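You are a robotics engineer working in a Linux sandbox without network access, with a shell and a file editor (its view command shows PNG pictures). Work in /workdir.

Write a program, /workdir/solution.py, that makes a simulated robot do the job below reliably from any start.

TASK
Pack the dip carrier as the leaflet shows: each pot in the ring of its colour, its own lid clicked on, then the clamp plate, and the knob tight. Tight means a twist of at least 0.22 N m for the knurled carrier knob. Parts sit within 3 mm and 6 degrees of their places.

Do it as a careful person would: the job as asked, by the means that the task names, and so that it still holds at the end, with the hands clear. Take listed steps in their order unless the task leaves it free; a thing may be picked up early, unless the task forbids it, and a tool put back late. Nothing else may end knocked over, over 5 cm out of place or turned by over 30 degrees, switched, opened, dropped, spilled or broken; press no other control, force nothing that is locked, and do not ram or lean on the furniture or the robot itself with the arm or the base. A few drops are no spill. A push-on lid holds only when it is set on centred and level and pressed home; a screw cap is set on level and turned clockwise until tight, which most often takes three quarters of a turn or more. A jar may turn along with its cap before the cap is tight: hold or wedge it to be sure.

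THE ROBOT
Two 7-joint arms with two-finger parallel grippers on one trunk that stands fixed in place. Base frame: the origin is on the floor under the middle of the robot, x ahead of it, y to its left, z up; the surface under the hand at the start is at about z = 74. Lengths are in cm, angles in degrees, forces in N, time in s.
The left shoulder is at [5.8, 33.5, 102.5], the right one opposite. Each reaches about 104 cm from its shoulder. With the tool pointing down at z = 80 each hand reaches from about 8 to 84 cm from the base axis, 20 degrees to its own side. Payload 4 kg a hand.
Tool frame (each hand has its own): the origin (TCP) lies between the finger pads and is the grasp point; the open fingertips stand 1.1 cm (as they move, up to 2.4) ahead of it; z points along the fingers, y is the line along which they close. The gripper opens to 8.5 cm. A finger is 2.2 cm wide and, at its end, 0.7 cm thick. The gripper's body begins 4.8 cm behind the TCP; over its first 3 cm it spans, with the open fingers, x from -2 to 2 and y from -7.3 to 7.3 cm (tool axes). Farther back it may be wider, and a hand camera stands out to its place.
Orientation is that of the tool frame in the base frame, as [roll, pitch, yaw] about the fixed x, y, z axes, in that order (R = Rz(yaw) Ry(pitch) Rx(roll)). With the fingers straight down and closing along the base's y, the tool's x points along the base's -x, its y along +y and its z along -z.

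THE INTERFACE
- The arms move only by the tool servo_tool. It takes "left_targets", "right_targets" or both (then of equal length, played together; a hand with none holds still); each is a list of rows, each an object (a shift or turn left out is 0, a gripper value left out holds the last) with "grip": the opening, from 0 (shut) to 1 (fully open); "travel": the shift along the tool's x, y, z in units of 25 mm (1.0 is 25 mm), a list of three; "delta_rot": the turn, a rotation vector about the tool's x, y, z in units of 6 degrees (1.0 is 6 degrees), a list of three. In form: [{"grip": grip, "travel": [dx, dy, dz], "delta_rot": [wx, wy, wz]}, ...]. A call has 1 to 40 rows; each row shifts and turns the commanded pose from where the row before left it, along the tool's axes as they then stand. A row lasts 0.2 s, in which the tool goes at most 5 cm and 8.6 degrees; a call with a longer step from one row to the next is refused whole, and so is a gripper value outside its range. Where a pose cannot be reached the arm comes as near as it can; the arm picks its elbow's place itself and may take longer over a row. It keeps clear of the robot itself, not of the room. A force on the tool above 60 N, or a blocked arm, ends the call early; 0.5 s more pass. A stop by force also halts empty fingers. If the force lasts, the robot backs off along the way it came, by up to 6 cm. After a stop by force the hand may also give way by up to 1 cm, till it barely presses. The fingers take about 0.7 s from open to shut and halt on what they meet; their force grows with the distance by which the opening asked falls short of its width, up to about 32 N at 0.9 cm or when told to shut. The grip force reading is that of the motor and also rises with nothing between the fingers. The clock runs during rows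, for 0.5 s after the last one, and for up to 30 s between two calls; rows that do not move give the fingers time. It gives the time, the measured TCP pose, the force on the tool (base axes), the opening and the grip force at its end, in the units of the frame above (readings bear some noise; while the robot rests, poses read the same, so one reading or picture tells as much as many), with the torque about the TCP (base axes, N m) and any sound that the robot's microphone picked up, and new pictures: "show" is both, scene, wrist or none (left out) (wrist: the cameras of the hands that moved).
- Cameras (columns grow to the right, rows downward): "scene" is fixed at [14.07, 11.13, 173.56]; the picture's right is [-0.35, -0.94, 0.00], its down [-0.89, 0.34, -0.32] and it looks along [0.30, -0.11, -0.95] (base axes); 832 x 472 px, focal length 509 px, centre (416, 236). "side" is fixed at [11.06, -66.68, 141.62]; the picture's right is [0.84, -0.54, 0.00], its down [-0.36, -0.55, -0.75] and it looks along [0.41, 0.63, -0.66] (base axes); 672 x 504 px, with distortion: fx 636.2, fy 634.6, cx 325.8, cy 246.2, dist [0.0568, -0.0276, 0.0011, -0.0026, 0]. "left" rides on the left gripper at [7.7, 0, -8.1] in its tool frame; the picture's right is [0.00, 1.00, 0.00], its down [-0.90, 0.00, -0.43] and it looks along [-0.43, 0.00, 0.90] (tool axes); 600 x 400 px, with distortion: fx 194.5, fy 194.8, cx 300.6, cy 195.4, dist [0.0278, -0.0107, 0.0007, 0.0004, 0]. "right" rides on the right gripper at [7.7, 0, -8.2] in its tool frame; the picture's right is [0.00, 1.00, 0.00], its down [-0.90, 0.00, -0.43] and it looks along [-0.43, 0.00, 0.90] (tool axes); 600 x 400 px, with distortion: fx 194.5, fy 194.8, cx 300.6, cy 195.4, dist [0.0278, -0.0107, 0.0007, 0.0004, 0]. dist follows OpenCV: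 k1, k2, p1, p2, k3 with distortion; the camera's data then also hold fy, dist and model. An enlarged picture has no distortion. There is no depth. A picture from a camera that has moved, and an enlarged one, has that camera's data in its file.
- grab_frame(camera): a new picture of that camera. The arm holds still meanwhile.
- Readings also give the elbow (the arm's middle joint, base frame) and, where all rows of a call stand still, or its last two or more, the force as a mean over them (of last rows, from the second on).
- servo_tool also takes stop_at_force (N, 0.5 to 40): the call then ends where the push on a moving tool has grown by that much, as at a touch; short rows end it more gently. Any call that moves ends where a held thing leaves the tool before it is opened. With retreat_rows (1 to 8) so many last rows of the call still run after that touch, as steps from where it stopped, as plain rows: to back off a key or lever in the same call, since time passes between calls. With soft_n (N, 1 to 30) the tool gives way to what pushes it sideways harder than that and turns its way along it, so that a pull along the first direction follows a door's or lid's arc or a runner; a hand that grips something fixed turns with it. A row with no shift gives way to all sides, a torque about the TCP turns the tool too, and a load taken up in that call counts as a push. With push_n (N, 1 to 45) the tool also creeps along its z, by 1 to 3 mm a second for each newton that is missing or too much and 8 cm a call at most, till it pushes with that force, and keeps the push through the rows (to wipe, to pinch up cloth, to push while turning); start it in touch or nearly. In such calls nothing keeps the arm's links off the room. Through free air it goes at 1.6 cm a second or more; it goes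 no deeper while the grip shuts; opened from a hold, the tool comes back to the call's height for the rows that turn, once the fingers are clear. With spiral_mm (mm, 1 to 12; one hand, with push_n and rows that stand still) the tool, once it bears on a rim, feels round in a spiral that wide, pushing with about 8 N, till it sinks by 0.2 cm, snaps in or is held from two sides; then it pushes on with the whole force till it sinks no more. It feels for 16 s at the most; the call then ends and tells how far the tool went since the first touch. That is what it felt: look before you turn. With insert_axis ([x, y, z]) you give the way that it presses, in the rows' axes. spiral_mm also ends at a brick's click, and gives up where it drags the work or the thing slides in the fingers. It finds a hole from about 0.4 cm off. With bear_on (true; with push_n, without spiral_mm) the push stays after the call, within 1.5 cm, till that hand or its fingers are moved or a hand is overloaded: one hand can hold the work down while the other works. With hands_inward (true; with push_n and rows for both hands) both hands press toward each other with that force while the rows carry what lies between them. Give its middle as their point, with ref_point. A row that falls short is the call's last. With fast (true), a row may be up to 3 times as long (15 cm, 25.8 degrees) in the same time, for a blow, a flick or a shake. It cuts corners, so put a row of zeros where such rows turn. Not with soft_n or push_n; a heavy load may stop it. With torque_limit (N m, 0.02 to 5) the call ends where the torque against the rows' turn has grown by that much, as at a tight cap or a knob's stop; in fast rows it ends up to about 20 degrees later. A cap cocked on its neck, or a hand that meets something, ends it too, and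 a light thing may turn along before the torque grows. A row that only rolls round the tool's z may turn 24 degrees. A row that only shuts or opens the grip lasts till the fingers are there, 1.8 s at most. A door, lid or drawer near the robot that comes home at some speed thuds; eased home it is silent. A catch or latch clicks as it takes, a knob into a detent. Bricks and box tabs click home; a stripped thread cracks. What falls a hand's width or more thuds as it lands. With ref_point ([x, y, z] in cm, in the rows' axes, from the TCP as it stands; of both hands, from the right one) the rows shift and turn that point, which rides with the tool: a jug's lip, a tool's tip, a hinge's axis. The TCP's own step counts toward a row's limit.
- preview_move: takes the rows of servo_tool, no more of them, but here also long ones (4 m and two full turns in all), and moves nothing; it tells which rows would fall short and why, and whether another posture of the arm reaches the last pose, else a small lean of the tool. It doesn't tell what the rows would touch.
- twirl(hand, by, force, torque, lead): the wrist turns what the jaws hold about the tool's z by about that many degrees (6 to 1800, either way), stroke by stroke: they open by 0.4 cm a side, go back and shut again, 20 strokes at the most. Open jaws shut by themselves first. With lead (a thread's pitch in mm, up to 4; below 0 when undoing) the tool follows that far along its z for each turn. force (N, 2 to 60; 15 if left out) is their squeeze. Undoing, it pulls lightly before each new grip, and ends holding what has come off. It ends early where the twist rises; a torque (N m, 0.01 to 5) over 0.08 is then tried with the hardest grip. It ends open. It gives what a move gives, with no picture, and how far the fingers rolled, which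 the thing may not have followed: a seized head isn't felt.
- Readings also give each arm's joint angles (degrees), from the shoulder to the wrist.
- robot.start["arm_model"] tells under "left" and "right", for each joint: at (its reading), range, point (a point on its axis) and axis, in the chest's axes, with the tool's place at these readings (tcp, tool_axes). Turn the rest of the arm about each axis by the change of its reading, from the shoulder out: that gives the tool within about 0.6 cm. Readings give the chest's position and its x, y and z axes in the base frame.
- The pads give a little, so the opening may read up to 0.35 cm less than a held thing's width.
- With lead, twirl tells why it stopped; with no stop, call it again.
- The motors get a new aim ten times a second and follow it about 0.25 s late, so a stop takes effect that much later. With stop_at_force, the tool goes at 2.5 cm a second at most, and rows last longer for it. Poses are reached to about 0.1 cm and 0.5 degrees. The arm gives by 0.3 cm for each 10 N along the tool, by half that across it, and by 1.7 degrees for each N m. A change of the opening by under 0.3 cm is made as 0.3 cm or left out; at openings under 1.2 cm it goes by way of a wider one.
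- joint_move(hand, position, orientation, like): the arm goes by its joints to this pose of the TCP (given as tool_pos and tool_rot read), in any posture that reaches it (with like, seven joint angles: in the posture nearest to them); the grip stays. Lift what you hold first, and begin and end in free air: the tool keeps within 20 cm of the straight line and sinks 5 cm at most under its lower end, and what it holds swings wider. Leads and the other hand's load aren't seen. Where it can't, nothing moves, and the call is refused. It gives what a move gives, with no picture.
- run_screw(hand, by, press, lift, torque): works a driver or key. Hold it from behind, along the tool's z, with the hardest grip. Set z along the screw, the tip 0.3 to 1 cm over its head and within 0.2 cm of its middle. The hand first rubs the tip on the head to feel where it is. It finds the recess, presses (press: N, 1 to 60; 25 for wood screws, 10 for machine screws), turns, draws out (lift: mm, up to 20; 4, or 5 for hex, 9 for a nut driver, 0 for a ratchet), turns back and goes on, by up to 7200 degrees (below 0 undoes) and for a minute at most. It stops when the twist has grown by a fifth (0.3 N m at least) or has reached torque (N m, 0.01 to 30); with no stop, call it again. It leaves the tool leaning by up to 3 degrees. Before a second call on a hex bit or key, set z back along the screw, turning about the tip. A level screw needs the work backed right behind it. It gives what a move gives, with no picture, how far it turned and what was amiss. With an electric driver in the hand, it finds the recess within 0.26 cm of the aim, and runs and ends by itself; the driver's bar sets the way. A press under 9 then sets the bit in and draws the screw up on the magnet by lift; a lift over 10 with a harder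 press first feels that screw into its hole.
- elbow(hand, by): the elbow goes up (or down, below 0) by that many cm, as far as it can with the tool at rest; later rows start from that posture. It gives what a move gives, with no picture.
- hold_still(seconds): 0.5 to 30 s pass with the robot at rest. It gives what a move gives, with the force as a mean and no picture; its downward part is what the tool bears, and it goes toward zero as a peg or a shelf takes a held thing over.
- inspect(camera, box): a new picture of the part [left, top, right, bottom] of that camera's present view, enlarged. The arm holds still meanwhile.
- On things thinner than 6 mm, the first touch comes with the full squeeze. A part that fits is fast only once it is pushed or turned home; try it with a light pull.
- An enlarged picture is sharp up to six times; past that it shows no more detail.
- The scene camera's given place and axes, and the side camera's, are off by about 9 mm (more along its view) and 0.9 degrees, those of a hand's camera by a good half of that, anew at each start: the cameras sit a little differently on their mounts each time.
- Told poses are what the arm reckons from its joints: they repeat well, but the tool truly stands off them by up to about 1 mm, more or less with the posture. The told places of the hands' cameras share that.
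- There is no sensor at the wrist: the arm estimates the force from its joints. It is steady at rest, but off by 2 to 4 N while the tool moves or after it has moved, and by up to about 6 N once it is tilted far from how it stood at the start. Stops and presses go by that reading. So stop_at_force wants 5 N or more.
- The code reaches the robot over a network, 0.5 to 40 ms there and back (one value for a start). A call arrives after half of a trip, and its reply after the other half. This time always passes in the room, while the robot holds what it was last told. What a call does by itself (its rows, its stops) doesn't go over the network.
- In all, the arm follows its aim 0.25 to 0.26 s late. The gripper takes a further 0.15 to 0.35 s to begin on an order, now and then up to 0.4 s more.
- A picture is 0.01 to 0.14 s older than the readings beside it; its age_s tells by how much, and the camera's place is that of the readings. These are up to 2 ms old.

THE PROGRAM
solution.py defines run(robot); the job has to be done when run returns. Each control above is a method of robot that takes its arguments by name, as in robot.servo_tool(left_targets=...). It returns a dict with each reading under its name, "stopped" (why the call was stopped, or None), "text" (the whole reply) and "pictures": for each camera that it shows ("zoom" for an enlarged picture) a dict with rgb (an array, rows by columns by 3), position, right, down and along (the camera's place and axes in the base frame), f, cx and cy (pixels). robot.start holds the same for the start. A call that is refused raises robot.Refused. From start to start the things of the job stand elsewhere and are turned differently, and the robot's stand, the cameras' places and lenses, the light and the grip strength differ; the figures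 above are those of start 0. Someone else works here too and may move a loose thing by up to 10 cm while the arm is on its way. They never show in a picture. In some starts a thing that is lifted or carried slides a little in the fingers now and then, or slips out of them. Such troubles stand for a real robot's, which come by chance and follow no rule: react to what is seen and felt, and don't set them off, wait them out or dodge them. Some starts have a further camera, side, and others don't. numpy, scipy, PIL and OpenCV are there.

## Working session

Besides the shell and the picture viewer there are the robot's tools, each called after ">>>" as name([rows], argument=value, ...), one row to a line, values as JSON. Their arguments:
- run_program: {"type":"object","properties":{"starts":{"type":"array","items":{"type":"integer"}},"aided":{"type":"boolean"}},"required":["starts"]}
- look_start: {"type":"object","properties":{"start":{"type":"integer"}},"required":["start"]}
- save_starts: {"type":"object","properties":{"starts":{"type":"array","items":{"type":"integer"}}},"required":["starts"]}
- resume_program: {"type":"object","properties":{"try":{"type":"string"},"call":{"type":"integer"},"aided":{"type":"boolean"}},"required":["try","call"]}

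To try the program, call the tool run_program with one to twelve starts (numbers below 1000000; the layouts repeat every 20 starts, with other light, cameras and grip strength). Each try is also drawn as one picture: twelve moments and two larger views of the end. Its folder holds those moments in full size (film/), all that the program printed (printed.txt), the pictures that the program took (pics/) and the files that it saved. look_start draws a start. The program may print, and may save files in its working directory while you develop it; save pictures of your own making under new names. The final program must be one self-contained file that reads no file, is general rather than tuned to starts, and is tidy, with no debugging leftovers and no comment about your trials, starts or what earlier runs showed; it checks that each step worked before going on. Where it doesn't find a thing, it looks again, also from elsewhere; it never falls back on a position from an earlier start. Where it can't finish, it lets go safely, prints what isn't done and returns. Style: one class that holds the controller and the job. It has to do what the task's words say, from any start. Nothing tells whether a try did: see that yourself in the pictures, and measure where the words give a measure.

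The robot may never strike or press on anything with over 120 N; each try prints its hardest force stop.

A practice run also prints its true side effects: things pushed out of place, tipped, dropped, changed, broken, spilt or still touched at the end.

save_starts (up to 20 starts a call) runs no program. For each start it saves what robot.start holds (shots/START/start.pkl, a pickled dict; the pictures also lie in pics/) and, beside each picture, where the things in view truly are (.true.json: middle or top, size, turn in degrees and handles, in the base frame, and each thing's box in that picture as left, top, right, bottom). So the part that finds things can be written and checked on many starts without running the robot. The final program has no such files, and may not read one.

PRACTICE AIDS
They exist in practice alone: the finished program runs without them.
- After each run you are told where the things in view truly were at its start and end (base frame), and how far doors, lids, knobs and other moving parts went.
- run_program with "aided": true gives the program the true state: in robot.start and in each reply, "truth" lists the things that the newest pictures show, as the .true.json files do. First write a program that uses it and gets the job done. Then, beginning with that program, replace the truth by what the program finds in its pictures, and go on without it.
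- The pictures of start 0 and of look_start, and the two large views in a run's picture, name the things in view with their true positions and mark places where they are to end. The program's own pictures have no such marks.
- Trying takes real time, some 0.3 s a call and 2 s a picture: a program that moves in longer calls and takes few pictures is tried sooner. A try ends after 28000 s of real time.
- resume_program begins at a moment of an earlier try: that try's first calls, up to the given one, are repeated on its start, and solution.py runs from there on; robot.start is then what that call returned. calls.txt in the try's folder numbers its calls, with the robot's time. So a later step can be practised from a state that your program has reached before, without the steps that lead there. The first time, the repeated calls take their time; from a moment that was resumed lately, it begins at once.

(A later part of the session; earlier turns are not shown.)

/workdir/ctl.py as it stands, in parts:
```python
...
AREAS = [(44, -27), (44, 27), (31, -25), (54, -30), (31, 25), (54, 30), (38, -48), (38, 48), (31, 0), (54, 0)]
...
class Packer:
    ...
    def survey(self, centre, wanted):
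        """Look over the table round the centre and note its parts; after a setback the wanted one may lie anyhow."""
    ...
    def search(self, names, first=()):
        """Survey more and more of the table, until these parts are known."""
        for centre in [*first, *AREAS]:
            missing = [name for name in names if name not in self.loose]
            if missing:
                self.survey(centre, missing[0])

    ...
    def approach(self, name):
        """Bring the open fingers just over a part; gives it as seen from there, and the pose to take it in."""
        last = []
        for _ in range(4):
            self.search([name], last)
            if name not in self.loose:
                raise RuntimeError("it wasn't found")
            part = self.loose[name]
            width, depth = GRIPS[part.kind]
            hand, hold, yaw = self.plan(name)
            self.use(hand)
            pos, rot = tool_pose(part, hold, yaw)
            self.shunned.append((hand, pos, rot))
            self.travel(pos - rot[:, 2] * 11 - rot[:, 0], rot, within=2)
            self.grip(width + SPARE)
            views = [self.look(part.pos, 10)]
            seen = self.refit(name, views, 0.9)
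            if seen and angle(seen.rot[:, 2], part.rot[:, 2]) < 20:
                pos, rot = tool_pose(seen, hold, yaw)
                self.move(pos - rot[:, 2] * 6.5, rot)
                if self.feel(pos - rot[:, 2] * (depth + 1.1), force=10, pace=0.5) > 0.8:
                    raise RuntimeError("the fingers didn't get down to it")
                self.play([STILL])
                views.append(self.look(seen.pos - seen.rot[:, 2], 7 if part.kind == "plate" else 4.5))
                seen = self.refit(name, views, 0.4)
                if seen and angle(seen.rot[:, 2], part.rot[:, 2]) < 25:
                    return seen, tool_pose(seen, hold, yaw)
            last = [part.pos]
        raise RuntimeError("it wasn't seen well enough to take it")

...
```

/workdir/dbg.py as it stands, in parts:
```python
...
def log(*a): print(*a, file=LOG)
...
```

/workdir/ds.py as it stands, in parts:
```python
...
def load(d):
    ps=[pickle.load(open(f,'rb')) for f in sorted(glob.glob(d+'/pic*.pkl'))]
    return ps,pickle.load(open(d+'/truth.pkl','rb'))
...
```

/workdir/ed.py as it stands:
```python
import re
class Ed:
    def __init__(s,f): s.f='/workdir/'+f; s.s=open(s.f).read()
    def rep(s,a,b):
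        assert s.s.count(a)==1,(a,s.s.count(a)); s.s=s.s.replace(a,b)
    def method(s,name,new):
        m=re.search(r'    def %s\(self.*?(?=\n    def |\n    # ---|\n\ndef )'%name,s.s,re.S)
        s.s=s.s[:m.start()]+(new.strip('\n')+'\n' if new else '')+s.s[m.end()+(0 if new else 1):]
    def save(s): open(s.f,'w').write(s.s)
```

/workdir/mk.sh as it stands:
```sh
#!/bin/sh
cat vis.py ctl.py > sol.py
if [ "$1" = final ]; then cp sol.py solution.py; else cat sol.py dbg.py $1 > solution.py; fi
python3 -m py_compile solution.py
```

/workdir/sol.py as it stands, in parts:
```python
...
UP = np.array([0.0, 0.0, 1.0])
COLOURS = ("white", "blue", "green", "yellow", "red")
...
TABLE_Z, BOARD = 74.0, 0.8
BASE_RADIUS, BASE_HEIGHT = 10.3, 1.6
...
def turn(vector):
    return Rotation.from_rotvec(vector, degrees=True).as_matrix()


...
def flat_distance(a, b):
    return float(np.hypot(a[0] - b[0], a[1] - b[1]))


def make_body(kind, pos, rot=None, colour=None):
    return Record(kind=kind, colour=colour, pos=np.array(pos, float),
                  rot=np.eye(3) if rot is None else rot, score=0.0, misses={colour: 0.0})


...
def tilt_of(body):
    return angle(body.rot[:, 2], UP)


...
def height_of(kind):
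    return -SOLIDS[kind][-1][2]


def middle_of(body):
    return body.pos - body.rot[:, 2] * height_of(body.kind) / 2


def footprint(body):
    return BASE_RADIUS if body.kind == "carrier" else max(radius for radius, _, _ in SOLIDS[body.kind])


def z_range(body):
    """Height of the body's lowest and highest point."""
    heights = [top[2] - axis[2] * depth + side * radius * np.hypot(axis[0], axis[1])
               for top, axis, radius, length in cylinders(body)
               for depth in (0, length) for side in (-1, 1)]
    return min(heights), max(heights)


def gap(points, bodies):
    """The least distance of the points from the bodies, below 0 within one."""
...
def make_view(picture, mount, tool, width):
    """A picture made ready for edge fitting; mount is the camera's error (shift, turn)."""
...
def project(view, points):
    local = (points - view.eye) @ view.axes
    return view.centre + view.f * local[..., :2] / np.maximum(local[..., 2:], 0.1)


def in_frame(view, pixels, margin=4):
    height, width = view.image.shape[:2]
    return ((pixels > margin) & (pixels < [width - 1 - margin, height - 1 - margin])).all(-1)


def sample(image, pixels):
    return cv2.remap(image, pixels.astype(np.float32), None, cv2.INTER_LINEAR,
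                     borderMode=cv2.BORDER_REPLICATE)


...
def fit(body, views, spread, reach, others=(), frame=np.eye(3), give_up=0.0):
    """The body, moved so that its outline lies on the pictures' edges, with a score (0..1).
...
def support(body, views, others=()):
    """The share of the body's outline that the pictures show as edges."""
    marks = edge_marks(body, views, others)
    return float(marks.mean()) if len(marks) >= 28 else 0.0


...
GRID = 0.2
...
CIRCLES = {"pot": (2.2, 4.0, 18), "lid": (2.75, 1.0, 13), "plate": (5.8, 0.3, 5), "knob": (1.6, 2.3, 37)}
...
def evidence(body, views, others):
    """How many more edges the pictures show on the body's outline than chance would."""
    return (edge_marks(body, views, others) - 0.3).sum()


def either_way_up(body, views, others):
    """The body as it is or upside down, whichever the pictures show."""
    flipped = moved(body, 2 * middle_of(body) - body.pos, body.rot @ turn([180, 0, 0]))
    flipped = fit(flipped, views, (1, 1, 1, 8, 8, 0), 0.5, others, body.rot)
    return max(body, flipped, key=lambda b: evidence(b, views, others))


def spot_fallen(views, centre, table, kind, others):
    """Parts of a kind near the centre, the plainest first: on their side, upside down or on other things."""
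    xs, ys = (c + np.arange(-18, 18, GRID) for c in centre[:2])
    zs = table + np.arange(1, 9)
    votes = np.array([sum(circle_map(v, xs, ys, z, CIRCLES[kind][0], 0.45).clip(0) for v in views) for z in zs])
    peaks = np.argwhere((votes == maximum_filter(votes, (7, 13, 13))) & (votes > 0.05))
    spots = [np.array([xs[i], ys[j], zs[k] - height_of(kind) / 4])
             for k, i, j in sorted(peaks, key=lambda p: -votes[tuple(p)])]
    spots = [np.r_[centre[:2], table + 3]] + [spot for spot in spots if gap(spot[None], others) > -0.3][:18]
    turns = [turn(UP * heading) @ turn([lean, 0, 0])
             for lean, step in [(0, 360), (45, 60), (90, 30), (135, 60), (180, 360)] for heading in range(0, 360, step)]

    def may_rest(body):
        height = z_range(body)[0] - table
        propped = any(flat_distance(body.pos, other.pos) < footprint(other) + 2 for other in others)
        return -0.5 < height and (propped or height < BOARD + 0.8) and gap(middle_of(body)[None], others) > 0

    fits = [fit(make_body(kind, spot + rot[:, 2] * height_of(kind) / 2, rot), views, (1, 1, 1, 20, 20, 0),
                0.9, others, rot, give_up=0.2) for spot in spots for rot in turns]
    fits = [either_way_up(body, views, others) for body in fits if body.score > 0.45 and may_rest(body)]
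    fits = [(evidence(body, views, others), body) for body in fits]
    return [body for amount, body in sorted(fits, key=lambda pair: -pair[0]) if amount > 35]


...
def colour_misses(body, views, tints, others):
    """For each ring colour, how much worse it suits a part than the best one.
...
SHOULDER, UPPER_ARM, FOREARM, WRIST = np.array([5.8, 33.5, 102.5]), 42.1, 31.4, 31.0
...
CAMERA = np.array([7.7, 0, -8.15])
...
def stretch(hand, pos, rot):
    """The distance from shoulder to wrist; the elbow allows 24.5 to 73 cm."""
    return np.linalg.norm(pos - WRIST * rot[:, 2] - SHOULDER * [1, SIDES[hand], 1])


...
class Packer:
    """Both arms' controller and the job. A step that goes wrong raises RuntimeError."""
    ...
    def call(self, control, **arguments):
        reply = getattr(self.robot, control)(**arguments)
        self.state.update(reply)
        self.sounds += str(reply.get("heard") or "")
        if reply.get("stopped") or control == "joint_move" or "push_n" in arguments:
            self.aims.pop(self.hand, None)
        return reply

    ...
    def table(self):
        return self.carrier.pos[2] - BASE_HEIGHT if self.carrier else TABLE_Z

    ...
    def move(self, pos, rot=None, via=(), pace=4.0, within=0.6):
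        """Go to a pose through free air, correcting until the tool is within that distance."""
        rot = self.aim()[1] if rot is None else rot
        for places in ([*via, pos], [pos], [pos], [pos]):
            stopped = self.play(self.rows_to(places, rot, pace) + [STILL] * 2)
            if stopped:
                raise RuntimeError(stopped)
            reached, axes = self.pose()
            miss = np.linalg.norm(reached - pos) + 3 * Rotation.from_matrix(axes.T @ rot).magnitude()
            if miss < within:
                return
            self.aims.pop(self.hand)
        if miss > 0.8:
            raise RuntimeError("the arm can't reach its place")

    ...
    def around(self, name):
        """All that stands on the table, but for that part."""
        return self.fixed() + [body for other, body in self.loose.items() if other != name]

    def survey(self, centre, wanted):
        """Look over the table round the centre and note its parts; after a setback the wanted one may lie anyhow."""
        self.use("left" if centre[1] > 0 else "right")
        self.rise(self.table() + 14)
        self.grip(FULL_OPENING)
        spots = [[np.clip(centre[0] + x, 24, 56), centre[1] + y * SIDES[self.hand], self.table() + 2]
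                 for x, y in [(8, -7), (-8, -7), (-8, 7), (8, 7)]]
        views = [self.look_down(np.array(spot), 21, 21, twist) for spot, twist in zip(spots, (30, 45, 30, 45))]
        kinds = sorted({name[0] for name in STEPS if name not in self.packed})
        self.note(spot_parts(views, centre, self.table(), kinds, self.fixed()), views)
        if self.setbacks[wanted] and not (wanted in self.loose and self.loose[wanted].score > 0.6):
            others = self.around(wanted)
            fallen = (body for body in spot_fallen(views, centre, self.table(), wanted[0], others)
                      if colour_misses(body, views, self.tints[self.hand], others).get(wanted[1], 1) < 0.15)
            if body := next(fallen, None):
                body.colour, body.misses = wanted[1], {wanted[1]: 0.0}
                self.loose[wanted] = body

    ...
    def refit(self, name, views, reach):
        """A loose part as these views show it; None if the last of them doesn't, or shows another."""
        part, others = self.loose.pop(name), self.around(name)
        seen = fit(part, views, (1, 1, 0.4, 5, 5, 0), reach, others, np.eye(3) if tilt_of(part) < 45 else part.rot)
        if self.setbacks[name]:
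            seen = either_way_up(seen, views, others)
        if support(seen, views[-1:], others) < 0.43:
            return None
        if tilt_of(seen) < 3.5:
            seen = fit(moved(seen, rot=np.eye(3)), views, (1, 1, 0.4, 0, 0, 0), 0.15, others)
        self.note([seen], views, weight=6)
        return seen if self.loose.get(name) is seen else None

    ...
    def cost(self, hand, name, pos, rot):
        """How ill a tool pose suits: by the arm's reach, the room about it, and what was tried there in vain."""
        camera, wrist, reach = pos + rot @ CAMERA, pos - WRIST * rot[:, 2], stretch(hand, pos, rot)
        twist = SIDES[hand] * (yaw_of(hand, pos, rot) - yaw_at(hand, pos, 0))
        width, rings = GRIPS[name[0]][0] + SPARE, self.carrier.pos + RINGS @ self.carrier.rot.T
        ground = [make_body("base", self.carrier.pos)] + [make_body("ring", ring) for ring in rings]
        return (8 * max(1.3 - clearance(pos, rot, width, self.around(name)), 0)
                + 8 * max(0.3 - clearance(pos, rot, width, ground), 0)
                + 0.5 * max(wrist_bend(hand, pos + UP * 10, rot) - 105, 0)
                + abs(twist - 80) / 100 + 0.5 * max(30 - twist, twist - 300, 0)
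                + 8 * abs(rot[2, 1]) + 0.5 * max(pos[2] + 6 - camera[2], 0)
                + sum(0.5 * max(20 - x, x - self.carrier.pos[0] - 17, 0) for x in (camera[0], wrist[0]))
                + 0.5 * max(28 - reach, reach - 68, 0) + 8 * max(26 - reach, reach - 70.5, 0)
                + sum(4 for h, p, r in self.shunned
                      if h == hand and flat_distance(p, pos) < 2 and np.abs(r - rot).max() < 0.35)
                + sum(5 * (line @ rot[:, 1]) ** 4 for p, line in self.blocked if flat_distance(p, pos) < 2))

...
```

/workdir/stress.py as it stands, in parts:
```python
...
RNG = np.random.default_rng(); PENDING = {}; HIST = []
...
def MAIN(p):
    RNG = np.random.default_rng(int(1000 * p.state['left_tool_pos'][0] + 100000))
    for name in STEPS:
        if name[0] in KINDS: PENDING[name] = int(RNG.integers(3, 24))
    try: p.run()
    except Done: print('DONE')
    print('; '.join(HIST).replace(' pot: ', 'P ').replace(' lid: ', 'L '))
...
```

```bash
cd /workdir; sed -n '/^def make_view/,/^def load_of/p' vis.py; grep -n "^CIRCLES\|^GRID" vis.py; python3 - <<'E'
import pickle,cv2,numpy as np
ims=[cv2.imdecode(pickle.load(open(f'runs/071_start900008/v{n:03d}.pkl','rb'))['rgb'],1)[...,::-1] for n in range(79,83)]
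cv2.imwrite('tmp.png',np.vstack([np.hstack(ims[:2]),np.hstack(ims[2:])]))
E
```

```text
def make_view(picture, mount, tool, width):
    """A picture made ready for edge fitting; mount is the camera's error (shift, turn)."""
    rgb = picture["rgb"].astype(np.float32)
    image = cv2.GaussianBlur(np.log(rgb + 0.4 * rgb.mean(2, keepdims=True) + 14), (0, 0), 0.8)
    axes = Rotation.from_matrix(np.array([picture[k] for k in ("right", "down", "along")]).T).as_matrix()
    view = Record(rgb=rgb, image=image, told=(np.array(picture["position"], float), axes),
                  f=picture["f"], centre=np.array([picture["cx"], picture["cy"]]) - 0.5,
                  grain=float(np.median(np.linalg.norm(image[:, 2:] - image[:, :-2], axis=2))) / 2,
                  fingers=finger_cylinders(*tool, width))
    return remount(view, mount)


def remount(view, mount):
    view.eye = view.told[0] + view.told[1] @ mount[:3]
    view.axes = view.told[1] @ turn(mount[3:])
    return view


def project(view, points):
    local = (points - view.eye) @ view.axes
    return view.centre + view.f * local[..., :2] / np.maximum(local[..., 2:], 0.1)


def in_frame(view, pixels, margin=4):
    height, width = view.image.shape[:2]
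    return ((pixels > margin) & (pixels < [width - 1 - margin, height - 1 - margin])).all(-1)


def sample(image, pixels):
    return cv2.remap(image, pixels.astype(np.float32), None, cv2.INTER_LINEAR,
                     borderMode=cv2.BORDER_REPLICATE)


def scan_edges(body, view, reach, others=()):
    """Scan the picture across the body's outline, by reach cm to either side.

    Gives for each point in sight the edges along its scan line (0..1), where they lie (cm), and
    how a shift and a turn of the body move the point along that line.
    """
    points, tangents, keep = outline(body, view.eye)
    pixels = project(view, points)
    keep &= in_frame(view, pixels)
    keep[keep] = ~hidden(points[keep], view, others)
    if keep.sum() < 8:
        return None
    points, tangents, pixels = points[keep], tangents[keep], pixels[keep]
    along = unit(project(view, points + 0.01 * tangents) - pixels)
    across = along[:, ::-1] * [1, -1]
    motion = np.stack([((project(view, points + step) - pixels) * across).sum(1)
                       for step in 0.01 * np.eye(3)], 1) / 0.01
    scale = np.linalg.norm(motion, axis=1).mean()
    half = int(np.ceil(reach * scale)) + 3
    line = pixels[:, None] + across[:, None] * np.arange(-half - 1, half + 2)[:, None]
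    strips = [sample(view.image, line + k * along[:, None]) for k in (-1.8, 0, 1.8)]
    mean = sum(strips) / 3
    slope = np.linalg.norm(mean[:, 2:] - mean[:, :-2], axis=2) / 2
    skew = np.linalg.norm(strips[2] - strips[0], axis=2)[:, 1:-1] / 3.6
    before, after = np.roll(slope, 1, 1), np.roll(slope, -1, 1)
    peak = (slope >= before) & (slope > after)
    peak[:, [0, -1]] = False
    floor = 1.5 * view.grain + 0.006
    edges = peak * slope ** 3 / (slope ** 3 + floor ** 3) * np.clip(1 - (1.5 * skew / (slope + 1e-6)) ** 2, 0, 1)
    edges *= np.sqrt(slope / (maximum_filter1d(slope, 7, axis=1) + 1e-6))
    shift = np.where(peak, 0.5 * (before - after) / np.minimum(before - 2 * slope + after, -1e-6), 0)
    motion /= scale
    return Record(points=points, pixels=pixels, across=across, scale=scale, half=half, edges=edges,
                  offsets=(np.arange(-half, half + 1) + shift) / scale,
                  motion=np.hstack([motion, np.radians(np.cross(points - body.pos, motion))]))


def nearest_edges(scan, blur):
    """For each point of a scan the offset of its likeliest edge, and how well that fits (0..1)."""
    blur = max(blur, 0.9 / scan.scale)
    fits = scan.edges * np.exp(-0.5 * (scan.offsets / blur) ** 2)
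    rows, best = np.arange(len(fits)), fits.argmax(1)
    return scan.offsets[rows, best], fits[rows, best]


def fit(body, views, spread, reach, others=(), frame=np.eye(3), give_up=0.0):
    """The body, moved so that its outline lies on the pictures' edges, with a score (0..1).

    spread is the doubt about its place and turn (along, then about the frame's axes), reach how
    far off its outline may be. A random search closes in, least squares finish.
    """
    random = np.random.default_rng(1)
    axes = np.kron(np.eye(2), frame)
    stiffness = axes @ np.diag(1 / np.maximum(spread, 1e-3) ** 2) @ axes.T
    body, total = moved(body), np.zeros(6)
    stages = [r for r in reach * 0.62 ** np.arange(8) if r > 0.07]
    for stage, search in [(r, True) for r in stages] + [(r, False) for r in (0.07, 0.045, 0.03)]:
        scans = [s for s in (scan_edges(body, v, 2.5 * stage, others) for v in views) if s]
        if not scans:
            return body
        if give_up and stage < 0.5 * reach:
            if np.hstack([nearest_edges(s, stage / 2)[1] for s in scans]).mean() < give_up:
                return body
        motion = np.vstack([s.motion for s in scans])
        if search:
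            values, vectors = np.linalg.eigh(motion.T @ motion / len(motion) * 5 / stage ** 2 + stiffness)
            root = vectors / np.sqrt(values.clip(1e-4))
            tables = [gaussian_filter1d(s.edges, max(0.22 * stage * s.scale, 0.7), axis=1, mode="constant")
                      * 2.5 * max(0.22 * stage * s.scale, 0.7) for s in scans]
            step = np.zeros(6)
            for size in (1.0, 0.5, 0.25):
                steps = step + size * random.standard_normal((300, 6)) @ root.T
                steps[0] = step
                gain = -0.008 * len(motion) * np.einsum("ij,jk,ik->i", steps + total, stiffness, steps + total)
                for s, table in zip(scans, tables):
                    cells = np.rint(s.motion @ steps.T * s.scale + s.half).clip(0, 2 * s.half).astype(int)
                    gain += np.take_along_axis(np.minimum(table, 1), cells, 1).sum(0)
                step = steps[gain.argmax()]
        else:
            offsets, weights = np.hstack([nearest_edges(s, stage) for s in scans])
            weighted = motion.T * weights / 0.08 ** 2
            step = np.linalg.solve(weighted @ motion + stiffness, weighted @ offsets - stiffness @ total)
        total += step
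        body.pos, body.rot = body.pos + step[:3], turn(step[3:]) @ body.rot
    body.score = support(body, views, others)
    return body


def edge_marks(body, views, others):
    """For each point of the body's outline that is in sight, how well the picture shows an edge there."""
    scans = [s for s in (scan_edges(body, v, 0.15, others) for v in views) if s]
    return np.concatenate([[]] + [nearest_edges(s, 0.05)[1] for s in scans])


def support(body, views, others=()):
    """The share of the body's outline that the pictures show as edges."""
    marks = edge_marks(body, views, others)
    return float(marks.mean()) if len(marks) >= 28 else 0.0


def shades(body, views, patch, others=()):
    """The colours seen at the points of a patch of the body, as shares of red, green and blue."""
    seen = [np.empty((0, 3))]
    for view in views:
        points, _, keep = outline(body, view.eye, patch)
        pixels = project(view, points)
        keep &= in_frame(view, pixels) & ~hidden(points, view, others)
        seen.append(sample(view.rgb, pixels[None])[0][keep] + 2)
    seen = np.vstack(seen)
    return seen / seen.sum(1, keepdims=True)


GRID = 0.2


def circle_map(view, xs, ys, z, radius, blur=0.2):
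    """For each cell of a level grid, how much of a circle about it the picture shows."""
    pixels = project(view, np.stack([*np.meshgrid(xs, ys, indexing="ij"), np.full((len(xs), len(ys)), z)], -1))
    level = cv2.GaussianBlur(sample(view.image, pixels), (0, 0), 0.7)
    gx, gy = (cv2.Sobel(level, cv2.CV_32F, *d, scale=1 / 8) for d in ((0, 1), (1, 0)))
    xx, yy, xy = (gx * gx).sum(2), (gy * gy).sum(2), (gx * gy).sum(2)
    norm = in_frame(view, pixels) / (cv2.dilate(xx + yy, np.ones((3, 3))) + 0.03 ** 2)
    span = np.arange(-int(radius / GRID) - 4, int(radius / GRID) + 5) * GRID
    u, v = np.meshgrid(span, span, indexing="ij")
    ring = np.exp(-0.5 * ((np.hypot(u, v) - radius) / blur) ** 2) * GRID / (4 * np.pi * radius)
    phase = 2 * np.arctan2(v, u)
    return sum(cv2.filter2D(field * norm, -1, ring * wave, borderType=cv2.BORDER_CONSTANT)
               for field, wave in ((xx - yy, np.cos(phase)), (2 * xy, np.sin(phase))))


def load_of(carrier, kinds):
344:GRID = 0.2
414:CIRCLES = {"pot": (2.2, 4.0, 18), "lid": (2.75, 1.0, 13), "plate": (5.8, 0.3, 5), "knob": (1.6, 2.3, 37)}
```

View /workdir/tmp.png

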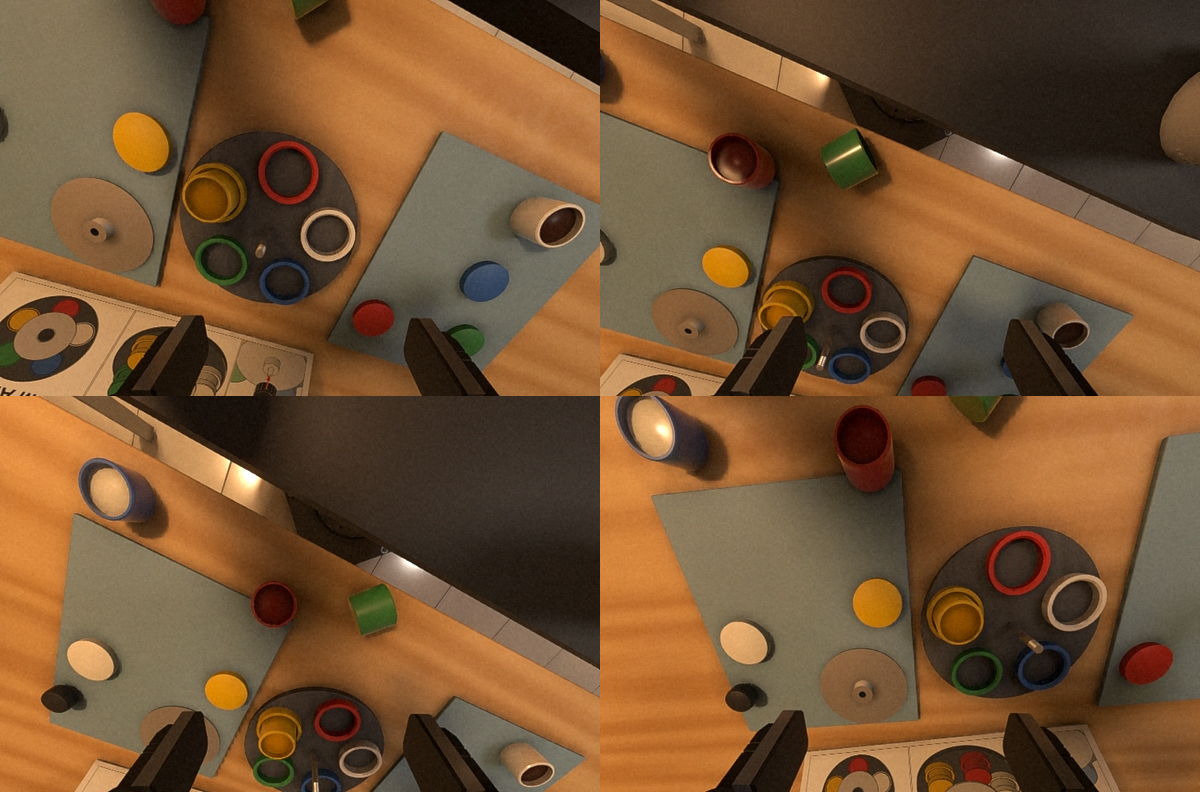

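```bash
cd /workdir; sed -n '/^def ring_tints/,$p' vis.py; grep -n "TINTS" vis.py; for s in 900006 900013 900015 900017 900019; do f=runs/071_start$s/log.txt; echo == $s; grep -n -E "^!! pack: (it wasn|the arm|the fingers)" $f; done
```

```text
def ring_tints(carrier, views):
    """For each colour its ring's number and how this camera sees that colour."""
    seen = np.array([np.median(shades(carrier, views, contour("rim", 2.8, RING_HEIGHT, 40, ring)), axis=0)
                     for ring in RINGS])
    rings = linear_sum_assignment(np.linalg.norm(TINTS[:, None] - seen, axis=2))[1]
    return rings, seen[rings]


# Where pots and lids show their colour.
PATCHES = {"pot": np.vstack([contour("rim", 2.2, 0, 24)] + [contour("foot", 2.35, z, 12) for z in (-0.8, -1.6, -2.4)]),
           "lid": np.vstack([contour("rim", radius, 0, 24) for radius in (1.2, 2.2)])}
PATCHES = {kind: np.vstack([rows, rows * [1, 1, -1, 1, 1, 1, -1] - np.eye(7)[2] * height_of(kind)])
           for kind, rows in PATCHES.items()}


def colour_misses(body, views, tints, others):
    """For each ring colour, how much worse it suits a part than the best one.

    Glare and reflections pale a colour, so its strongest samples count; white shows no other.
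    """
    def hues(shares):
        balanced = shares / tints[0]
        return balanced @ np.exp(2j * np.pi * np.arange(3) / 3) / balanced.sum(1)

    if body.kind not in PATCHES:
        return {None: 0.0}
    ratios = hues(shades(body, views, PATCHES[body.kind], others))[:, None] / hues(tints[1:])
    if len(ratios) < 8:
        return {}
    strengths = np.r_[0.4, np.quantile(ratios.real - np.abs(ratios.imag), 0.9, axis=0)]
    return dict(zip(COLOURS, strengths.max() - strengths))
416:TINTS = np.array([[.46, .33, .21], [.25, .31, .44], [.31, .51, .18], [.62, .36, .02], [.81, .13, .06]])
506:    rings = linear_sum_assignment(np.linalg.norm(TINTS[:, None] - seen, axis=2))[1]
== 900006
690:!! pack: the fingers didn't get down to it
928:!! pack: it wasn't seen well enough to take it
1154:!! pack: the arm can't reach its place
== 900013
669:!! pack: it wasn't seen well enough to take it
== 900015
731:!! pack: it wasn't seen well enough to take it
829:!! pack: it wasn't seen well enough to take it
== 900017
1401:!! pack: the arm can't reach its place
== 900019
766:!! pack: it wasn't seen well enough to take it
850:!! pack: it wasn't seen well enough to take it
```

```bash
cd /workdir; p(){ f=runs/071_start$1/log.txt; echo "=== $1"; sed -n "$2,$3p" $f | grep -v -E "servo|spot_parts|look " | cut -c1-130; }; p 900013 575 669 | tail -32; p 900019 670 766 | tail -32; sed -n 1140,1156p runs/071_start900006/log.txt | grep -v "fit\|look" | cut -c1-220;  sed -n 1385,1402p runs/071_start900017/log.txt | grep -v "fit\|look"| cut -c1-220
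```

```text
      fit  carrier [43.07  1.36 75.61] t0.0 s0.67 d [ 0.02 -0.04 -0.  ] pics [101]
> on_seat ('pot', 'red') (after call 355)
      fit red pot [36.23  1.44 79.64] t1.4 s0.86 d [-0.04  0.02  0.03] pics [102]
> pack ('lid', 'yellow') (after call 358)
  PLAN yellow lid [ 40.9  -16.02  75.86] t2.2 s0.85 right lean 0 twist 78 d 40.7 clear 2.2 cpu 0.2
      fit yellow lid [ 40.87 -16.01  75.84] t1.3 s0.83 d [-0.03  0.02 -0.02] pics [103]
      fit yellow lid [ 40.86 -16.01  75.87] t0.0 s0.83 d [-0.01 -0.    0.03] pics [103]
      fit yellow lid [ 40.85 -16.03  75.82] t0.8 s0.88 d [-0.01 -0.01 -0.05] pics [103, 104]
      fit yellow lid [ 40.84 -16.03  75.83] t0.0 s0.87 d [-0.01 -0.    0.02] pics [103, 104]
> carry (after call 368)
DROP ('lid', 'yellow') [40.9  -5.08 83.46] from carrier [-2.17 -6.44  7.85]
!! carry: DROP
!! pack: DROP
> put_back (after call 371)
> find_carrier (after call 372)
      fit  carrier [43.07  1.47 75.57] t0.3 s0.74 d [-0.19 -0.03 -0.04] pics [105]
      fit  carrier [43.06  1.41 75.61] t0.0 s0.71 d [-0.01 -0.06 -0.  ] pics [106, 107, 108, 109]
> pack ('lid', 'yellow') (after call 384)
  PLAN yellow lid [40.88 -5.04 82.39] t0.2 s0.00 right lean 0 twist 54 d 46.8 clear 1.5 cpu 0.3
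      fit yellow lid [41.33 -4.78 82.69] t2.7 s0.31 d [0.46 0.26 0.3 ] pics [110]
      fit yellow lid [40.88 -4.74 81.86] t175.8 s0.28 d [-0.51  0.04  0.27] pics [110]
> survey ('lid', 'yellow') (after call 387)
  PLAN yellow lid [ 37.25 -10.79  75.42] t4.0 s0.61 right lean 0 twist 126 d 41.1 clear 1.9 cpu 0.3
      fit yellow lid [ 37.39 -11.06  75.2 ] t3.3 s0.64 d [ 0.14 -0.26 -0.22] pics [115]
      fit yellow lid [ 37.23 -10.8   74.7 ] t173.3 s0.67 d [-0.09  0.27  0.59] pics [115]
  PLAN yellow lid [ 37.23 -10.8   74.7 ] t173.3 s0.67 right lean 152 twist 288 d 37.8 clear 1.5 cpu 0.2
      fit yellow lid [ 37.48 -11.47  74.39] t179.6 s0.42 d [ 0.25 -0.67 -0.3 ] pics [116]
      fit yellow lid [ 37.41 -11.22  75.29] t5.8 s0.58 d [-0.07  0.24 -0.21] pics [116]
  PLAN yellow lid [ 37.41 -11.22  75.29] t5.8 s0.58 right lean 0 twist 168 d 42.1 clear 1.5 cpu 0.3
      fit yellow lid [ 37.19 -10.84  75.24] t8.5 s0.65 d [-0.22  0.38 -0.04] pics [117]
      fit yellow lid [ 37.24 -11.05  74.56] t165.5 s0.77 d [ 0.13 -0.07  0.41] pics [117]
!! pack: it wasn't seen well enough to take it
      fit blue pot [58.16 -5.   79.58] t0.8 s0.89 d [0.01 0.   0.03] pics [120]
> pack ('lid', 'yellow') (after call 415)
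  PLAN yellow lid [ 46.44 -25.81  75.8 ] t2.1 s0.78 right lean 0 twist 78 d 42.7 clear 1.7 cpu 0.2
      fit yellow lid [ 46.48 -25.81  75.94] t2.1 s0.79 d [0.04 0.   0.14] pics [121]
      fit yellow lid [ 46.47 -25.82  75.92] t0.0 s0.78 d [-0.01 -0.02 -0.03] pics [121]
      fit yellow lid [ 46.49 -25.83  75.88] t0.8 s0.87 d [ 0.02 -0.01 -0.03] pics [121, 122]
      fit yellow lid [ 46.48 -25.84  75.87] t0.0 s0.86 d [-0.01 -0.01 -0.01] pics [121, 122]
> carry (after call 426)
DROP ('lid', 'yellow') [ 46.58 -25.78  83.46] from carrier [ -6.09 -16.75   7.9 ]
!! carry: DROP
!! pack: DROP
> put_back (after call 428)
> find_carrier (after call 429)
      fit  carrier [52.7  -9.   75.44] t0.5 s0.64 d [ 0.13 -0.2  -0.12] pics [123]
      fit  carrier [52.67 -8.99 75.56] t0.0 s0.68 d [-0.04  0.01 -0.  ] pics [124, 125, 126, 127]
> pack ('lid', 'yellow') (after call 441)
  PLAN yellow lid [ 46.53 -25.81  82.35] t0.1 s0.00 right lean 0 twist 78 d 43.1 clear 5.8 cpu 0.2
      fit yellow lid [ 46.55 -24.57  82.31] t1.4 s0.26 d [ 0.02  1.24 -0.04] pics [128]
      fit yellow lid [ 46.15 -25.08  78.08] t176.9 s0.53 d [-0.43 -0.5  -3.13] pics [128]
  PLAN yellow lid [ 46.15 -25.08  78.08] t176.9 s0.53 right lean 152 twist 78 d 42.6 clear 1.9 cpu 0.1
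      fit yellow lid [ 45.72 -23.88  77.01] t178.1 s0.44 d [-0.43  1.2  -1.07] pics [129]
      fit yellow lid [ 46.17 -24.2   77.71] t5.7 s0.56 d [ 0.42 -0.31 -0.41] pics [129]
  PLAN yellow lid [ 46.17 -24.2   77.71] t5.7 s0.56 right lean 0 twist 54 d 43.3 clear 2.2 cpu 0.2
      fit yellow lid [ 46.34 -25.28  77.69] t12.3 s0.67 d [ 0.17 -1.08 -0.02] pics [130]
      fit yellow lid [ 45.96 -25.36  77.45] t164.0 s0.47 d [-0.14 -0.1   0.84] pics [130]
      fit yellow lid [ 46.34 -25.27  77.66] t12.4 s0.50 d [ 0.    0.   -0.03] pics [130, 131]
      fit yellow lid [ 46.54 -25.79  74.66] t179.2 s0.61 d [ 0.44 -0.52 -1.93] pics [130, 131]
  PLAN yellow lid [ 46.54 -25.79  74.66] t179.2 s0.61 right lean 152 twist 48 d 33.6 clear 1.9 cpu 0.1
      fit yellow lid [ 46.6  -25.84  74.55] t179.2 s0.62 d [ 0.06 -0.05 -0.11] pics [132]
      fit yellow lid [ 46.62 -25.83  75.72] t0.8 s0.90 d [ 0.01 -0.    0.07] pics [132]
      fit yellow lid [ 46.64 -25.85  75.7 ] t0.0 s0.88 d [ 0.01 -0.02 -0.02] pics [132]
!! pack: it wasn't seen well enough to take it
    #723 servo r n5   t 1426.7 [58.37, -7.86, 96.97] [179.9, -0.1, 162.9] F [-0.6, 2.2, 1.5] Mz 0.05 w 8.48 J [15, 43, -23, 61, 16, 79, 128] [-0.02 -0.12 -0.02]  
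      spot_parts  lid [44.28 22.94 75.83] t0.2 s0.88
      spot_parts  plate [ 56.65 -23.48  76.35] t0.2 s0.68
      spot_parts  lid [38.34 17.74 75.48] t15.1 s0.40
      spot_fallen  lid [54.67 -2.37 78.28] t53.2 s0.58
      spot_fallen  lid [39.09 -3.3  74.9 ] t162.7 s0.55
  PLAN green lid [54.67 -2.37 78.28] t53.2 s0.58 right lean 0 twist 114 d 70.0 clear 0.8 cpu 1.4
    #725 servo r n22   t 1459.8 [61.25, -9.39, 89.09] [-150.2, -37.9, 95.9] F [-0.4, 0.1, 0.6] Mz -0.1 w 8.48 J [4, 82, -47, 10, 6, 118, 84] [-0.65  0.1   1.1 ]  
    #726 servo r n5   t 1460.5 [61.23, -9.4, 88.35] [-148.6, -38.3, 93.7] F [0.4, -0.5, 1.4] Mz -0.03 w 8.48 J [3, 82, -47, 11, 5, 117, 83] [-0.67  0.09  3.43]  
    #727 servo r n4   t 1461.2 [61.18, -9.38, 87.9] [-147.4, -38.3, 92.4] F [-1.2, 0.0, 0.1] Mz -0.26 w 8.48 J [4, 84, -47, 9, 5, 118, 83] [-0.72  0.11  2.98]  
    #728 servo r n4   t 1462.0 [61.18, -9.46, 87.31] [-146.3, -38.3, 90.9] F [-0.4, -1.0, 1.8] Mz -0.09 w 8.48 J [3, 84, -48, 10, 5, 117, 82] [-0.72  0.03  2.39]  
    #729 servo r n4   t 1462.8 [61.16, -9.45, 86.89] [-145.7, -38.2, 90.0] F [-0.6, -0.3, -0.9] Mz -0.07 w 8.48 J [3, 84, -48, 10, 5, 116, 82] [-0.74  0.04  1.97]  
!! pack: the arm can't reach its place
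> put_back (after call 729)
> find_carrier (after call 729)
    #874 servo l n6   t 1514.5 [46.41, 31.73, 96.77] [179.8, 0.2, -140.2] F [-0.6, 1.5, 0.6] Mz 0.04 w 8.52 J [-23, 21, -34, 100, 13, 63, 125] [ 0.05 -0.04 -0.15]  
      spot_parts  lid [35.44 19.51 75.21] t12.0 s0.58
      spot_parts  knob [20.45  4.38 76.25] t43.8 s0.43
      spot_fallen  lid [35.17 19.44 74.06] t166.8 s0.55
  PLAN green lid [35.17 19.44 74.06] t166.8 s0.55 left lean 152 twist 36 d 28.3 clear 9.0 cpu 0.2
    #876 servo l n10   t 1542.5 [32.81, 17.63, 87.25] [173.3, 16.3, -173.9] F [-0.8, 2.2, 1.5] Mz -0.1 w 8.52 J [17, 18, -36, 132, 47, 40, 83] [-0.04 -0.   -0.17]  
    #877 servo l n1  g0.79 t 1543.6 [32.82, 17.63, 87.26] [173.3, 16.3, -173.9] F [-0.8, 2.2, 1.5] Mz -0.09 w 6.72 J [17, 18, -36, 132, 47, 40, 83] [-0.03 -0.   -0.16]  
    #879 servo l n5   t 1545.3 [31.78, 18.51, 83.73] [177.6, 25.0, -171.5] F [-0.3, 2.0, 0.4] Mz 0.01 w 6.72 J [31, 22, -29, 145, 82, 35, 37] [ 0.28 -0.22  0.9 ]  
    #880 servo l n3   t 1546.1 [31.71, 18.47, 83.59] [177.7, 25.1, -171.0] F [-1.7, 1.9, 0.5] Mz -0.12 w 6.72 J [20, 27, -44, 145, 83, 43, 34] [ 0.21 -0.26  0.76]  
    #881 servo l n3   t 1546.8 [31.71, 18.48, 83.59] [177.6, 25.1, -171.1] F [-1.9, 1.9, 0.6] Mz -0.11 w 6.72 J [20, 27, -44, 145, 83, 43, 34] [ 0.21 -0.25  0.76]  
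    #882 servo l n3   t 1547.5 [31.72, 18.48, 83.6] [177.7, 25.1, -171.1] F [-1.9, 1.9, 0.6] Mz -0.11 w 6.72 J [20, 27, -44, 145, 83, 43, 34] [ 0.22 -0.25  0.77]  
!! pack: the arm can't reach its place
> put_back (after call 882)
```

```bash
cd /workdir; cat > e41.py <<'E'
from ed import Ed
v=Ed('vis.py')
v.rep('''def circle_map(view, xs, ys, z, radius, blur=0.2):
    """For each cell of a level grid, how much of a circle about it the picture shows."""
    pixels = project(view, np.stack([*np.meshgrid(xs, ys, indexing="ij"), np.full((len(xs), len(ys)), z)], -1))
''','''def grid_pixels(view, xs, ys, z):
    return project(view, np.stack([*np.meshgrid(xs, ys, indexing="ij"), np.full((len(xs), len(ys)), z)], -1))


def tint_map(view, xs, ys, z, tint):
    """For each cell of a level grid, how much of its surroundings the picture shows in that colour."""
    pixels = grid_pixels(view, xs, ys, z)
    rgb = sample(view.rgb, pixels) + 2
    miss = np.linalg.norm(rgb / rgb.sum(2, keepdims=True) - tint, axis=2)
    return cv2.GaussianBlur(np.exp(-(miss / 0.08) ** 2) * in_frame(view, pixels), (0, 0), 1.3 / GRID)


def circle_map(view, xs, ys, z, radius, blur=0.2):
    """For each cell of a level grid, how much of a circle about it the picture shows."""
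    pixels = grid_pixels(view, xs, ys, z)
''')
a=v.s.index('def spot_fallen'); b=v.s.index('def ring_tints')
v.s=v.s[:a]+'''def may_rest(body, table, others):
    """Whether a part is neither in the air nor sunk into the table or the carrier, which is first of the others."""
    over_base = flat_distance(middle_of(body), others[0].pos) < BASE_RADIUS - 1.5
    height = z_range(body)[0] - table - BASE_HEIGHT * over_base
    propped = any(flat_distance(body.pos, other.pos) < footprint(other) + 2 for other in others)
    return height > -0.6 and (propped or height < BOARD + 0.9)


def spot_fallen(views, centre, table, kind, tint, others):
    """Parts of a kind near the centre, the plainest first: on their side, upside down or on other things."""
    xs, ys = (c + np.arange(-18, 18, GRID) for c in centre[:2])
    zs = table + np.arange(1, 9)

    def best_spots(vote, count):
        votes = np.array([sum(vote(view, z).clip(0) for view in views) for z in zs])
        peaks = np.argwhere((votes == maximum_filter(votes, (7, 13, 13))) & (votes > 0.05))
        places = [np.array([xs[i], ys[j], zs[k] - height_of(kind) / 4])
                  for k, i, j in sorted(peaks, key=lambda p: -votes[tuple(p)])]
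        return [place for place in places if gap(place[None], others) > -0.3][:count]

    spots = [np.r_[centre[:2], table + 3]] + best_spots(lambda v, z: circle_map(v, xs, ys, z, CIRCLES[kind][0], 0.45), 18)
    if tint is not None:
        spots += best_spots(lambda v, z: tint_map(v, xs, ys, z, tint), 4)
    turns = [turn(UP * heading) @ turn([lean, 0, 0])
             for lean, step in [(0, 360), (45, 60), (90, 30), (135, 60), (180, 360)] for heading in range(0, 360, step)]
    fits = [fit(make_body(kind, spot + rot[:, 2] * height_of(kind) / 2, rot), views, (1, 1, 1, 20, 20, 0),
                0.9, others, rot, give_up=0.2) for spot in spots for rot in turns]
    fits = [either_way_up(body, views, others) for body in fits
            if body.score > 0.45 and may_rest(body, table, others) and gap(middle_of(body)[None], others) > 0]
    fits = [(evidence(body, views, others), body) for body in fits]
    return [body for amount, body in sorted(fits, key=lambda pair: -pair[0]) if amount > 35]


'''+v.s[b:]
v.save()
e=Ed('ctl.py')
e.rep('''            others = self.around(wanted)
            fallen = (body for body in spot_fallen(views, centre, self.table(), wanted[0], others)
                      if colour_misses(body, views, self.tints[self.hand], others).get(wanted[1], 1) < 0.15)
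''','''            others, tints = self.around(wanted), self.tints[self.hand]
            tint = dict(zip(COLOURS, tints)).get(wanted[1])
            fallen = (body for body in spot_fallen(views, centre, self.table(), wanted[0], tint, others)
                      if colour_misses(body, views, tints, others).get(wanted[1], 1) < 0.15)
''')
e.rep('''        if support(seen, views[-1:], others) < 0.43:
''','''        if support(seen, views[-1:], others) < 0.43 or not may_rest(seen, self.table(), others):
''')
e.rep('''            self.aims.pop(self.hand)
''','''            self.aims.pop(self.hand, None)
''')
e.rep('''        camera, wrist, reach = pos + rot @ CAMERA, pos - WRIST * rot[:, 2], stretch(hand, pos, rot)
''','''        camera, wrist, reach = pos + rot @ CAMERA, pos - WRIST * rot[:, 2], stretch(hand, pos, rot)
        nearest = min(reach, stretch(hand, pos - rot[:, 2] * 7, rot))
''')
e.rep('''0.5 * max(28 - reach, reach - 68, 0) + 8 * max(26 - reach, reach - 70.5, 0)''','''0.5 * max(28 - nearest, reach - 68, 0) + 8 * max(26 - nearest, reach - 70.5, 0)''')
e.save()
E
python3 e41.py; ./mk.sh final; cat > off1.py <<'E'
import sys,re,pickle,glob,time,numpy as np,cv2
from multiprocessing import Pool
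import sol as S
np.set_printoptions(precision=1,suppress=True)
def view(run,n):
    p=pickle.load(open(f'{run}/v{n:03d}.pkl','rb')); p['rgb']=cv2.imdecode(p['rgb'],1)
    return S.make_view(p,p['mount'],p['tool'],p['width']),p['hand']
cases=[]
for run in sorted(glob.glob('runs/071_*')):
    L=open(run+'/log.txt').read().split('\n'); st=None; k=0
    for i,l in enumerate(L):
        m=re.match(r"> pack .*after call (\d+)",l)
        if m: st=m[1]
        m=re.match(r"> survey (\(\d+, -?\d+\) )?(\('\w+', .*?\)) \(after",l)
        if m and st:
            looks=[];old=[]
            for l2 in L[i+1:i+60]:
                if l2.startswith(('> ','  PLAN')): break
                if l2.startswith('    look'): looks.append(int(l2.split()[1]))
                if 'spot_fallen' in l2: old.append(l2.split('spot_fallen')[1].strip())
            cases.append((run,st,m[1] and eval(m[1]),eval(m[2]),looks,old))
def work(c):
    run,st,centre,name,looks,old=c
    s=pickle.load(open(f'{run}/state{st}.pkl','rb')); p=S.Packer.__new__(S.Packer); p.__dict__.update(s)
    vs=[view(run,n) for n in looks]; hand=vs[0][1]; vs=[v for v,_ in vs]
    if centre is None: centre=p.loose[name].pos
    others=p.around(name); tints=p.tints[hand]; tint=dict(zip(S.COLOURS,tints)).get(name[1]); t=time.process_time()
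    r=S.spot_fallen(vs,np.array(centre),p.table(),name[0],tint,others)
    r=[b for b in r if S.colour_misses(b,vs,tints,others).get(name[1],1)<0.15][:1]
    return f'{run[-6:]} {looks[0]} {name} {np.array(centre[:2])} old {old[:1]} new '+' '.join(f'{b.pos} t{S.tilt_of(b):.0f} s{b.score:.2f}' for b in r)+f' {time.process_time()-t:.0f}s'
if __name__=='__main__':
    sel=[c for c in cases if eval(sys.argv[1])]
    print(len(cases),len(sel))
    with Pool(int(sys.argv[2])) as P:
        for r in P.imap(work,sel): print(r,flush=True)
E
nproc; OMP_NUM_THREADS=1 timeout 550 python3 off1.py "'900008' in c[0] and c[4][0] in (43,63,71,79,83,182,283)" 4
```

```text
2
142 7
900008 43 ('pot', 'green') [47.5 13.4] old ['pot [43.59 10.44 78.26] t35.8 s0.47'] new  33s
900008 63 ('pot', 'green') [31 25] old ['pot [51.52  8.8  78.42] t39.9 s0.47'] new  30s
900008 71 ('pot', 'green') [ 38 -48] old [] new  18s
900008 79 ('pot', 'green') [31  0] old ['pot [37.54  3.84 78.05] t18.6 s0.45'] new [21.5  2.1 76.3] t90 s0.63 33s
900008 83 ('pot', 'green') [54  0] old ['pot [50.44  7.26 78.3 ] t44.2 s0.45'] new  32s
900008 182 ('pot', 'green') [31  0] old ['pot [48.58  1.02 78.92] t35.3 s0.44'] new [21.5  2.1 76.3] t89 s0.62 28s
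900008 283 ('pot', 'green') [31  0] old ['pot [50.15  1.34 75.6 ] t152.3 s0.47'] new [21.4  2.  76.2] t90 s0.60 29s
```

```bash
cd /workdir; cat > e42.py <<'E'
from ed import Ed
e=Ed('ctl.py')
e.method('search','''    def search(self, names, last=None):
        """Survey more and more of the table until these parts are known, from where one was last seen outward."""
        for centre in AREAS if last is None else sorted([last, *AREAS], key=lambda area: flat_distance(area, last)):
            missing = [name for name in names if name not in self.loose]
            if missing:
                self.survey(centre, missing[0])
''')
e.rep('''        last = []
''','''        last = None
''')
e.rep('last = [part.pos]','last = part.pos')
e.save()
E
python3 e42.py; ./mk.sh final; OMP_NUM_THREADS=1 timeout 575 python3 off1.py "'900008' not in c[0] and c[5] and not c[2] and ' t0.' not in c[5][0] and ' t1.' not in c[5][0] and c[4][0] % 3 != 0" 2
```

```text
142 17
900000 47 ('pot', 'red') [ 39.6 -10.2] old ['pot [ 35.83 -14.47  78.52] t2.7 s0.49'] new [ 35.8 -14.5  78.5] t3 s0.49 29s
900000 74 ('pot', 'blue') [35.6  1.9] old ['pot [ 33.25 -12.55  74.61] t164.8 s0.67'] new [ 33.2 -12.5  74.6] t165 s0.67 30s
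900000 124 ('lid', 'red') [50.3  8. ] old ['lid [49.04 11.82 76.49] t33.7 s0.56'] new [49.  11.8 76.5] t34 s0.56 24s
900000 172 ('lid', 'white') [36.8 -1.3] old ['lid [35.37 -9.4  74.38] t170.8 s0.56'] new [35.4 -9.4 74.4] t171 s0.56 27s
900000 232 ('knob', None) [42.9 -0.9] old ['knob [41.25 -6.65 82.34] t3.9 s0.53'] new [41.3 -6.7 82.3] t4 s0.53 23s
900002 67 ('pot', 'blue') [53.2 -8.5] old ['pot [ 49.06 -10.29  78.53] t19.8 s0.55'] new [ 49.1 -10.3  78.5] t20 s0.55 31s
900002 154 ('plate', None) [51.7  1.2] old ['plate [54.05 -0.61 83.64] t21.4 s0.70'] new [54.1 -0.6 83.6] t21 s0.70 10s
900004 53 ('pot', 'green') [60.3  4.1] old ['pot [63.26  8.74 76.59] t89.1 s0.50'] new [63.3  8.7 76.6] t89 s0.50 32s
900006 46 ('pot', 'green') [50.4  4.2] old ['pot [50.41  9.82 77.06] t77.7 s0.58'] new [50.4  9.8 77.1] t78 s0.58 33s
900006 178 ('lid', 'green') [52.7 -6.3] old ['lid [66.61 -7.4  77.43] t45.1 s0.49'] new [54.7 -2.4 78.3] t53 s0.60 26s
900013 43 ('pot', 'green') [47.4  9.1] old ['pot [43.54 14.72 78.26] t60.4 s0.61'] new [43.5 14.7 78.3] t60 s0.61 33s
900013 203 ('plate', None) [47.6 -2.5] old ['plate [49.29 -8.32 79.16] t42.3 s0.63'] new [49.3 -8.3 79.2] t42 s0.63 11s
900015 64 ('pot', 'green') [48.6 -3. ] old ['pot [52.11  1.13 80.16] t29.6 s0.76'] new [52.1  1.1 80.2] t30 s0.76 33s
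900015 80 ('pot', 'white') [37.2 16.7] old ['pot [39.54 20.99 77.3 ] t89.0 s0.70'] new [39.5 21.  77.3] t89 s0.70 33s
900017 134 ('pot', 'blue') [ 49.4 -19.7] old ['pot [ 49.37 -23.07  78.92] t4.9 s0.57'] new [ 49.4 -23.1  78.9] t4 s0.56 27s
900017 244 ('lid', 'green') [36.4 23.2] old ['lid [35.17 19.44 74.06] t166.8 s0.55'] new [35.3 19.5 73.7] t177 s0.57 22s
900019 178 ('lid', 'green') [56.7 12.4] old ['lid [61.8  10.77 74.23] t165.7 s0.56'] new [51.8 17.6 73.8] t169 s0.61 30s
```

```bash
cd /workdir; grep -A14 "look 181 " runs/071_start900019/log.txt | grep -E "PLAN|fallen" | cut -c1-120; python3 - <<'E'
s=open('/workdir/stress.py').read()
s=s.replace("RNG = np.random.default_rng(int(1000 * p.state['left_tool_pos'][0] + 100000))","RNG = np.random.default_rng(int(1000 * p.state['left_tool_pos'][0] + 200000))").replace("int(RNG.integers(3, 24))","int(RNG.integers(6, 22))")
open('/workdir/stress.py','w').write(s)
E
awk 'length>120{print FILENAME": "FNR}' vis.py ctl.py; ./mk.sh stress.py
```

```text
      spot_fallen  lid [61.8  10.77 74.23] t165.7 s0.56
      spot_fallen  lid [58.76 -4.66 76.04] t26.0 s0.49
vis.py: 510
```

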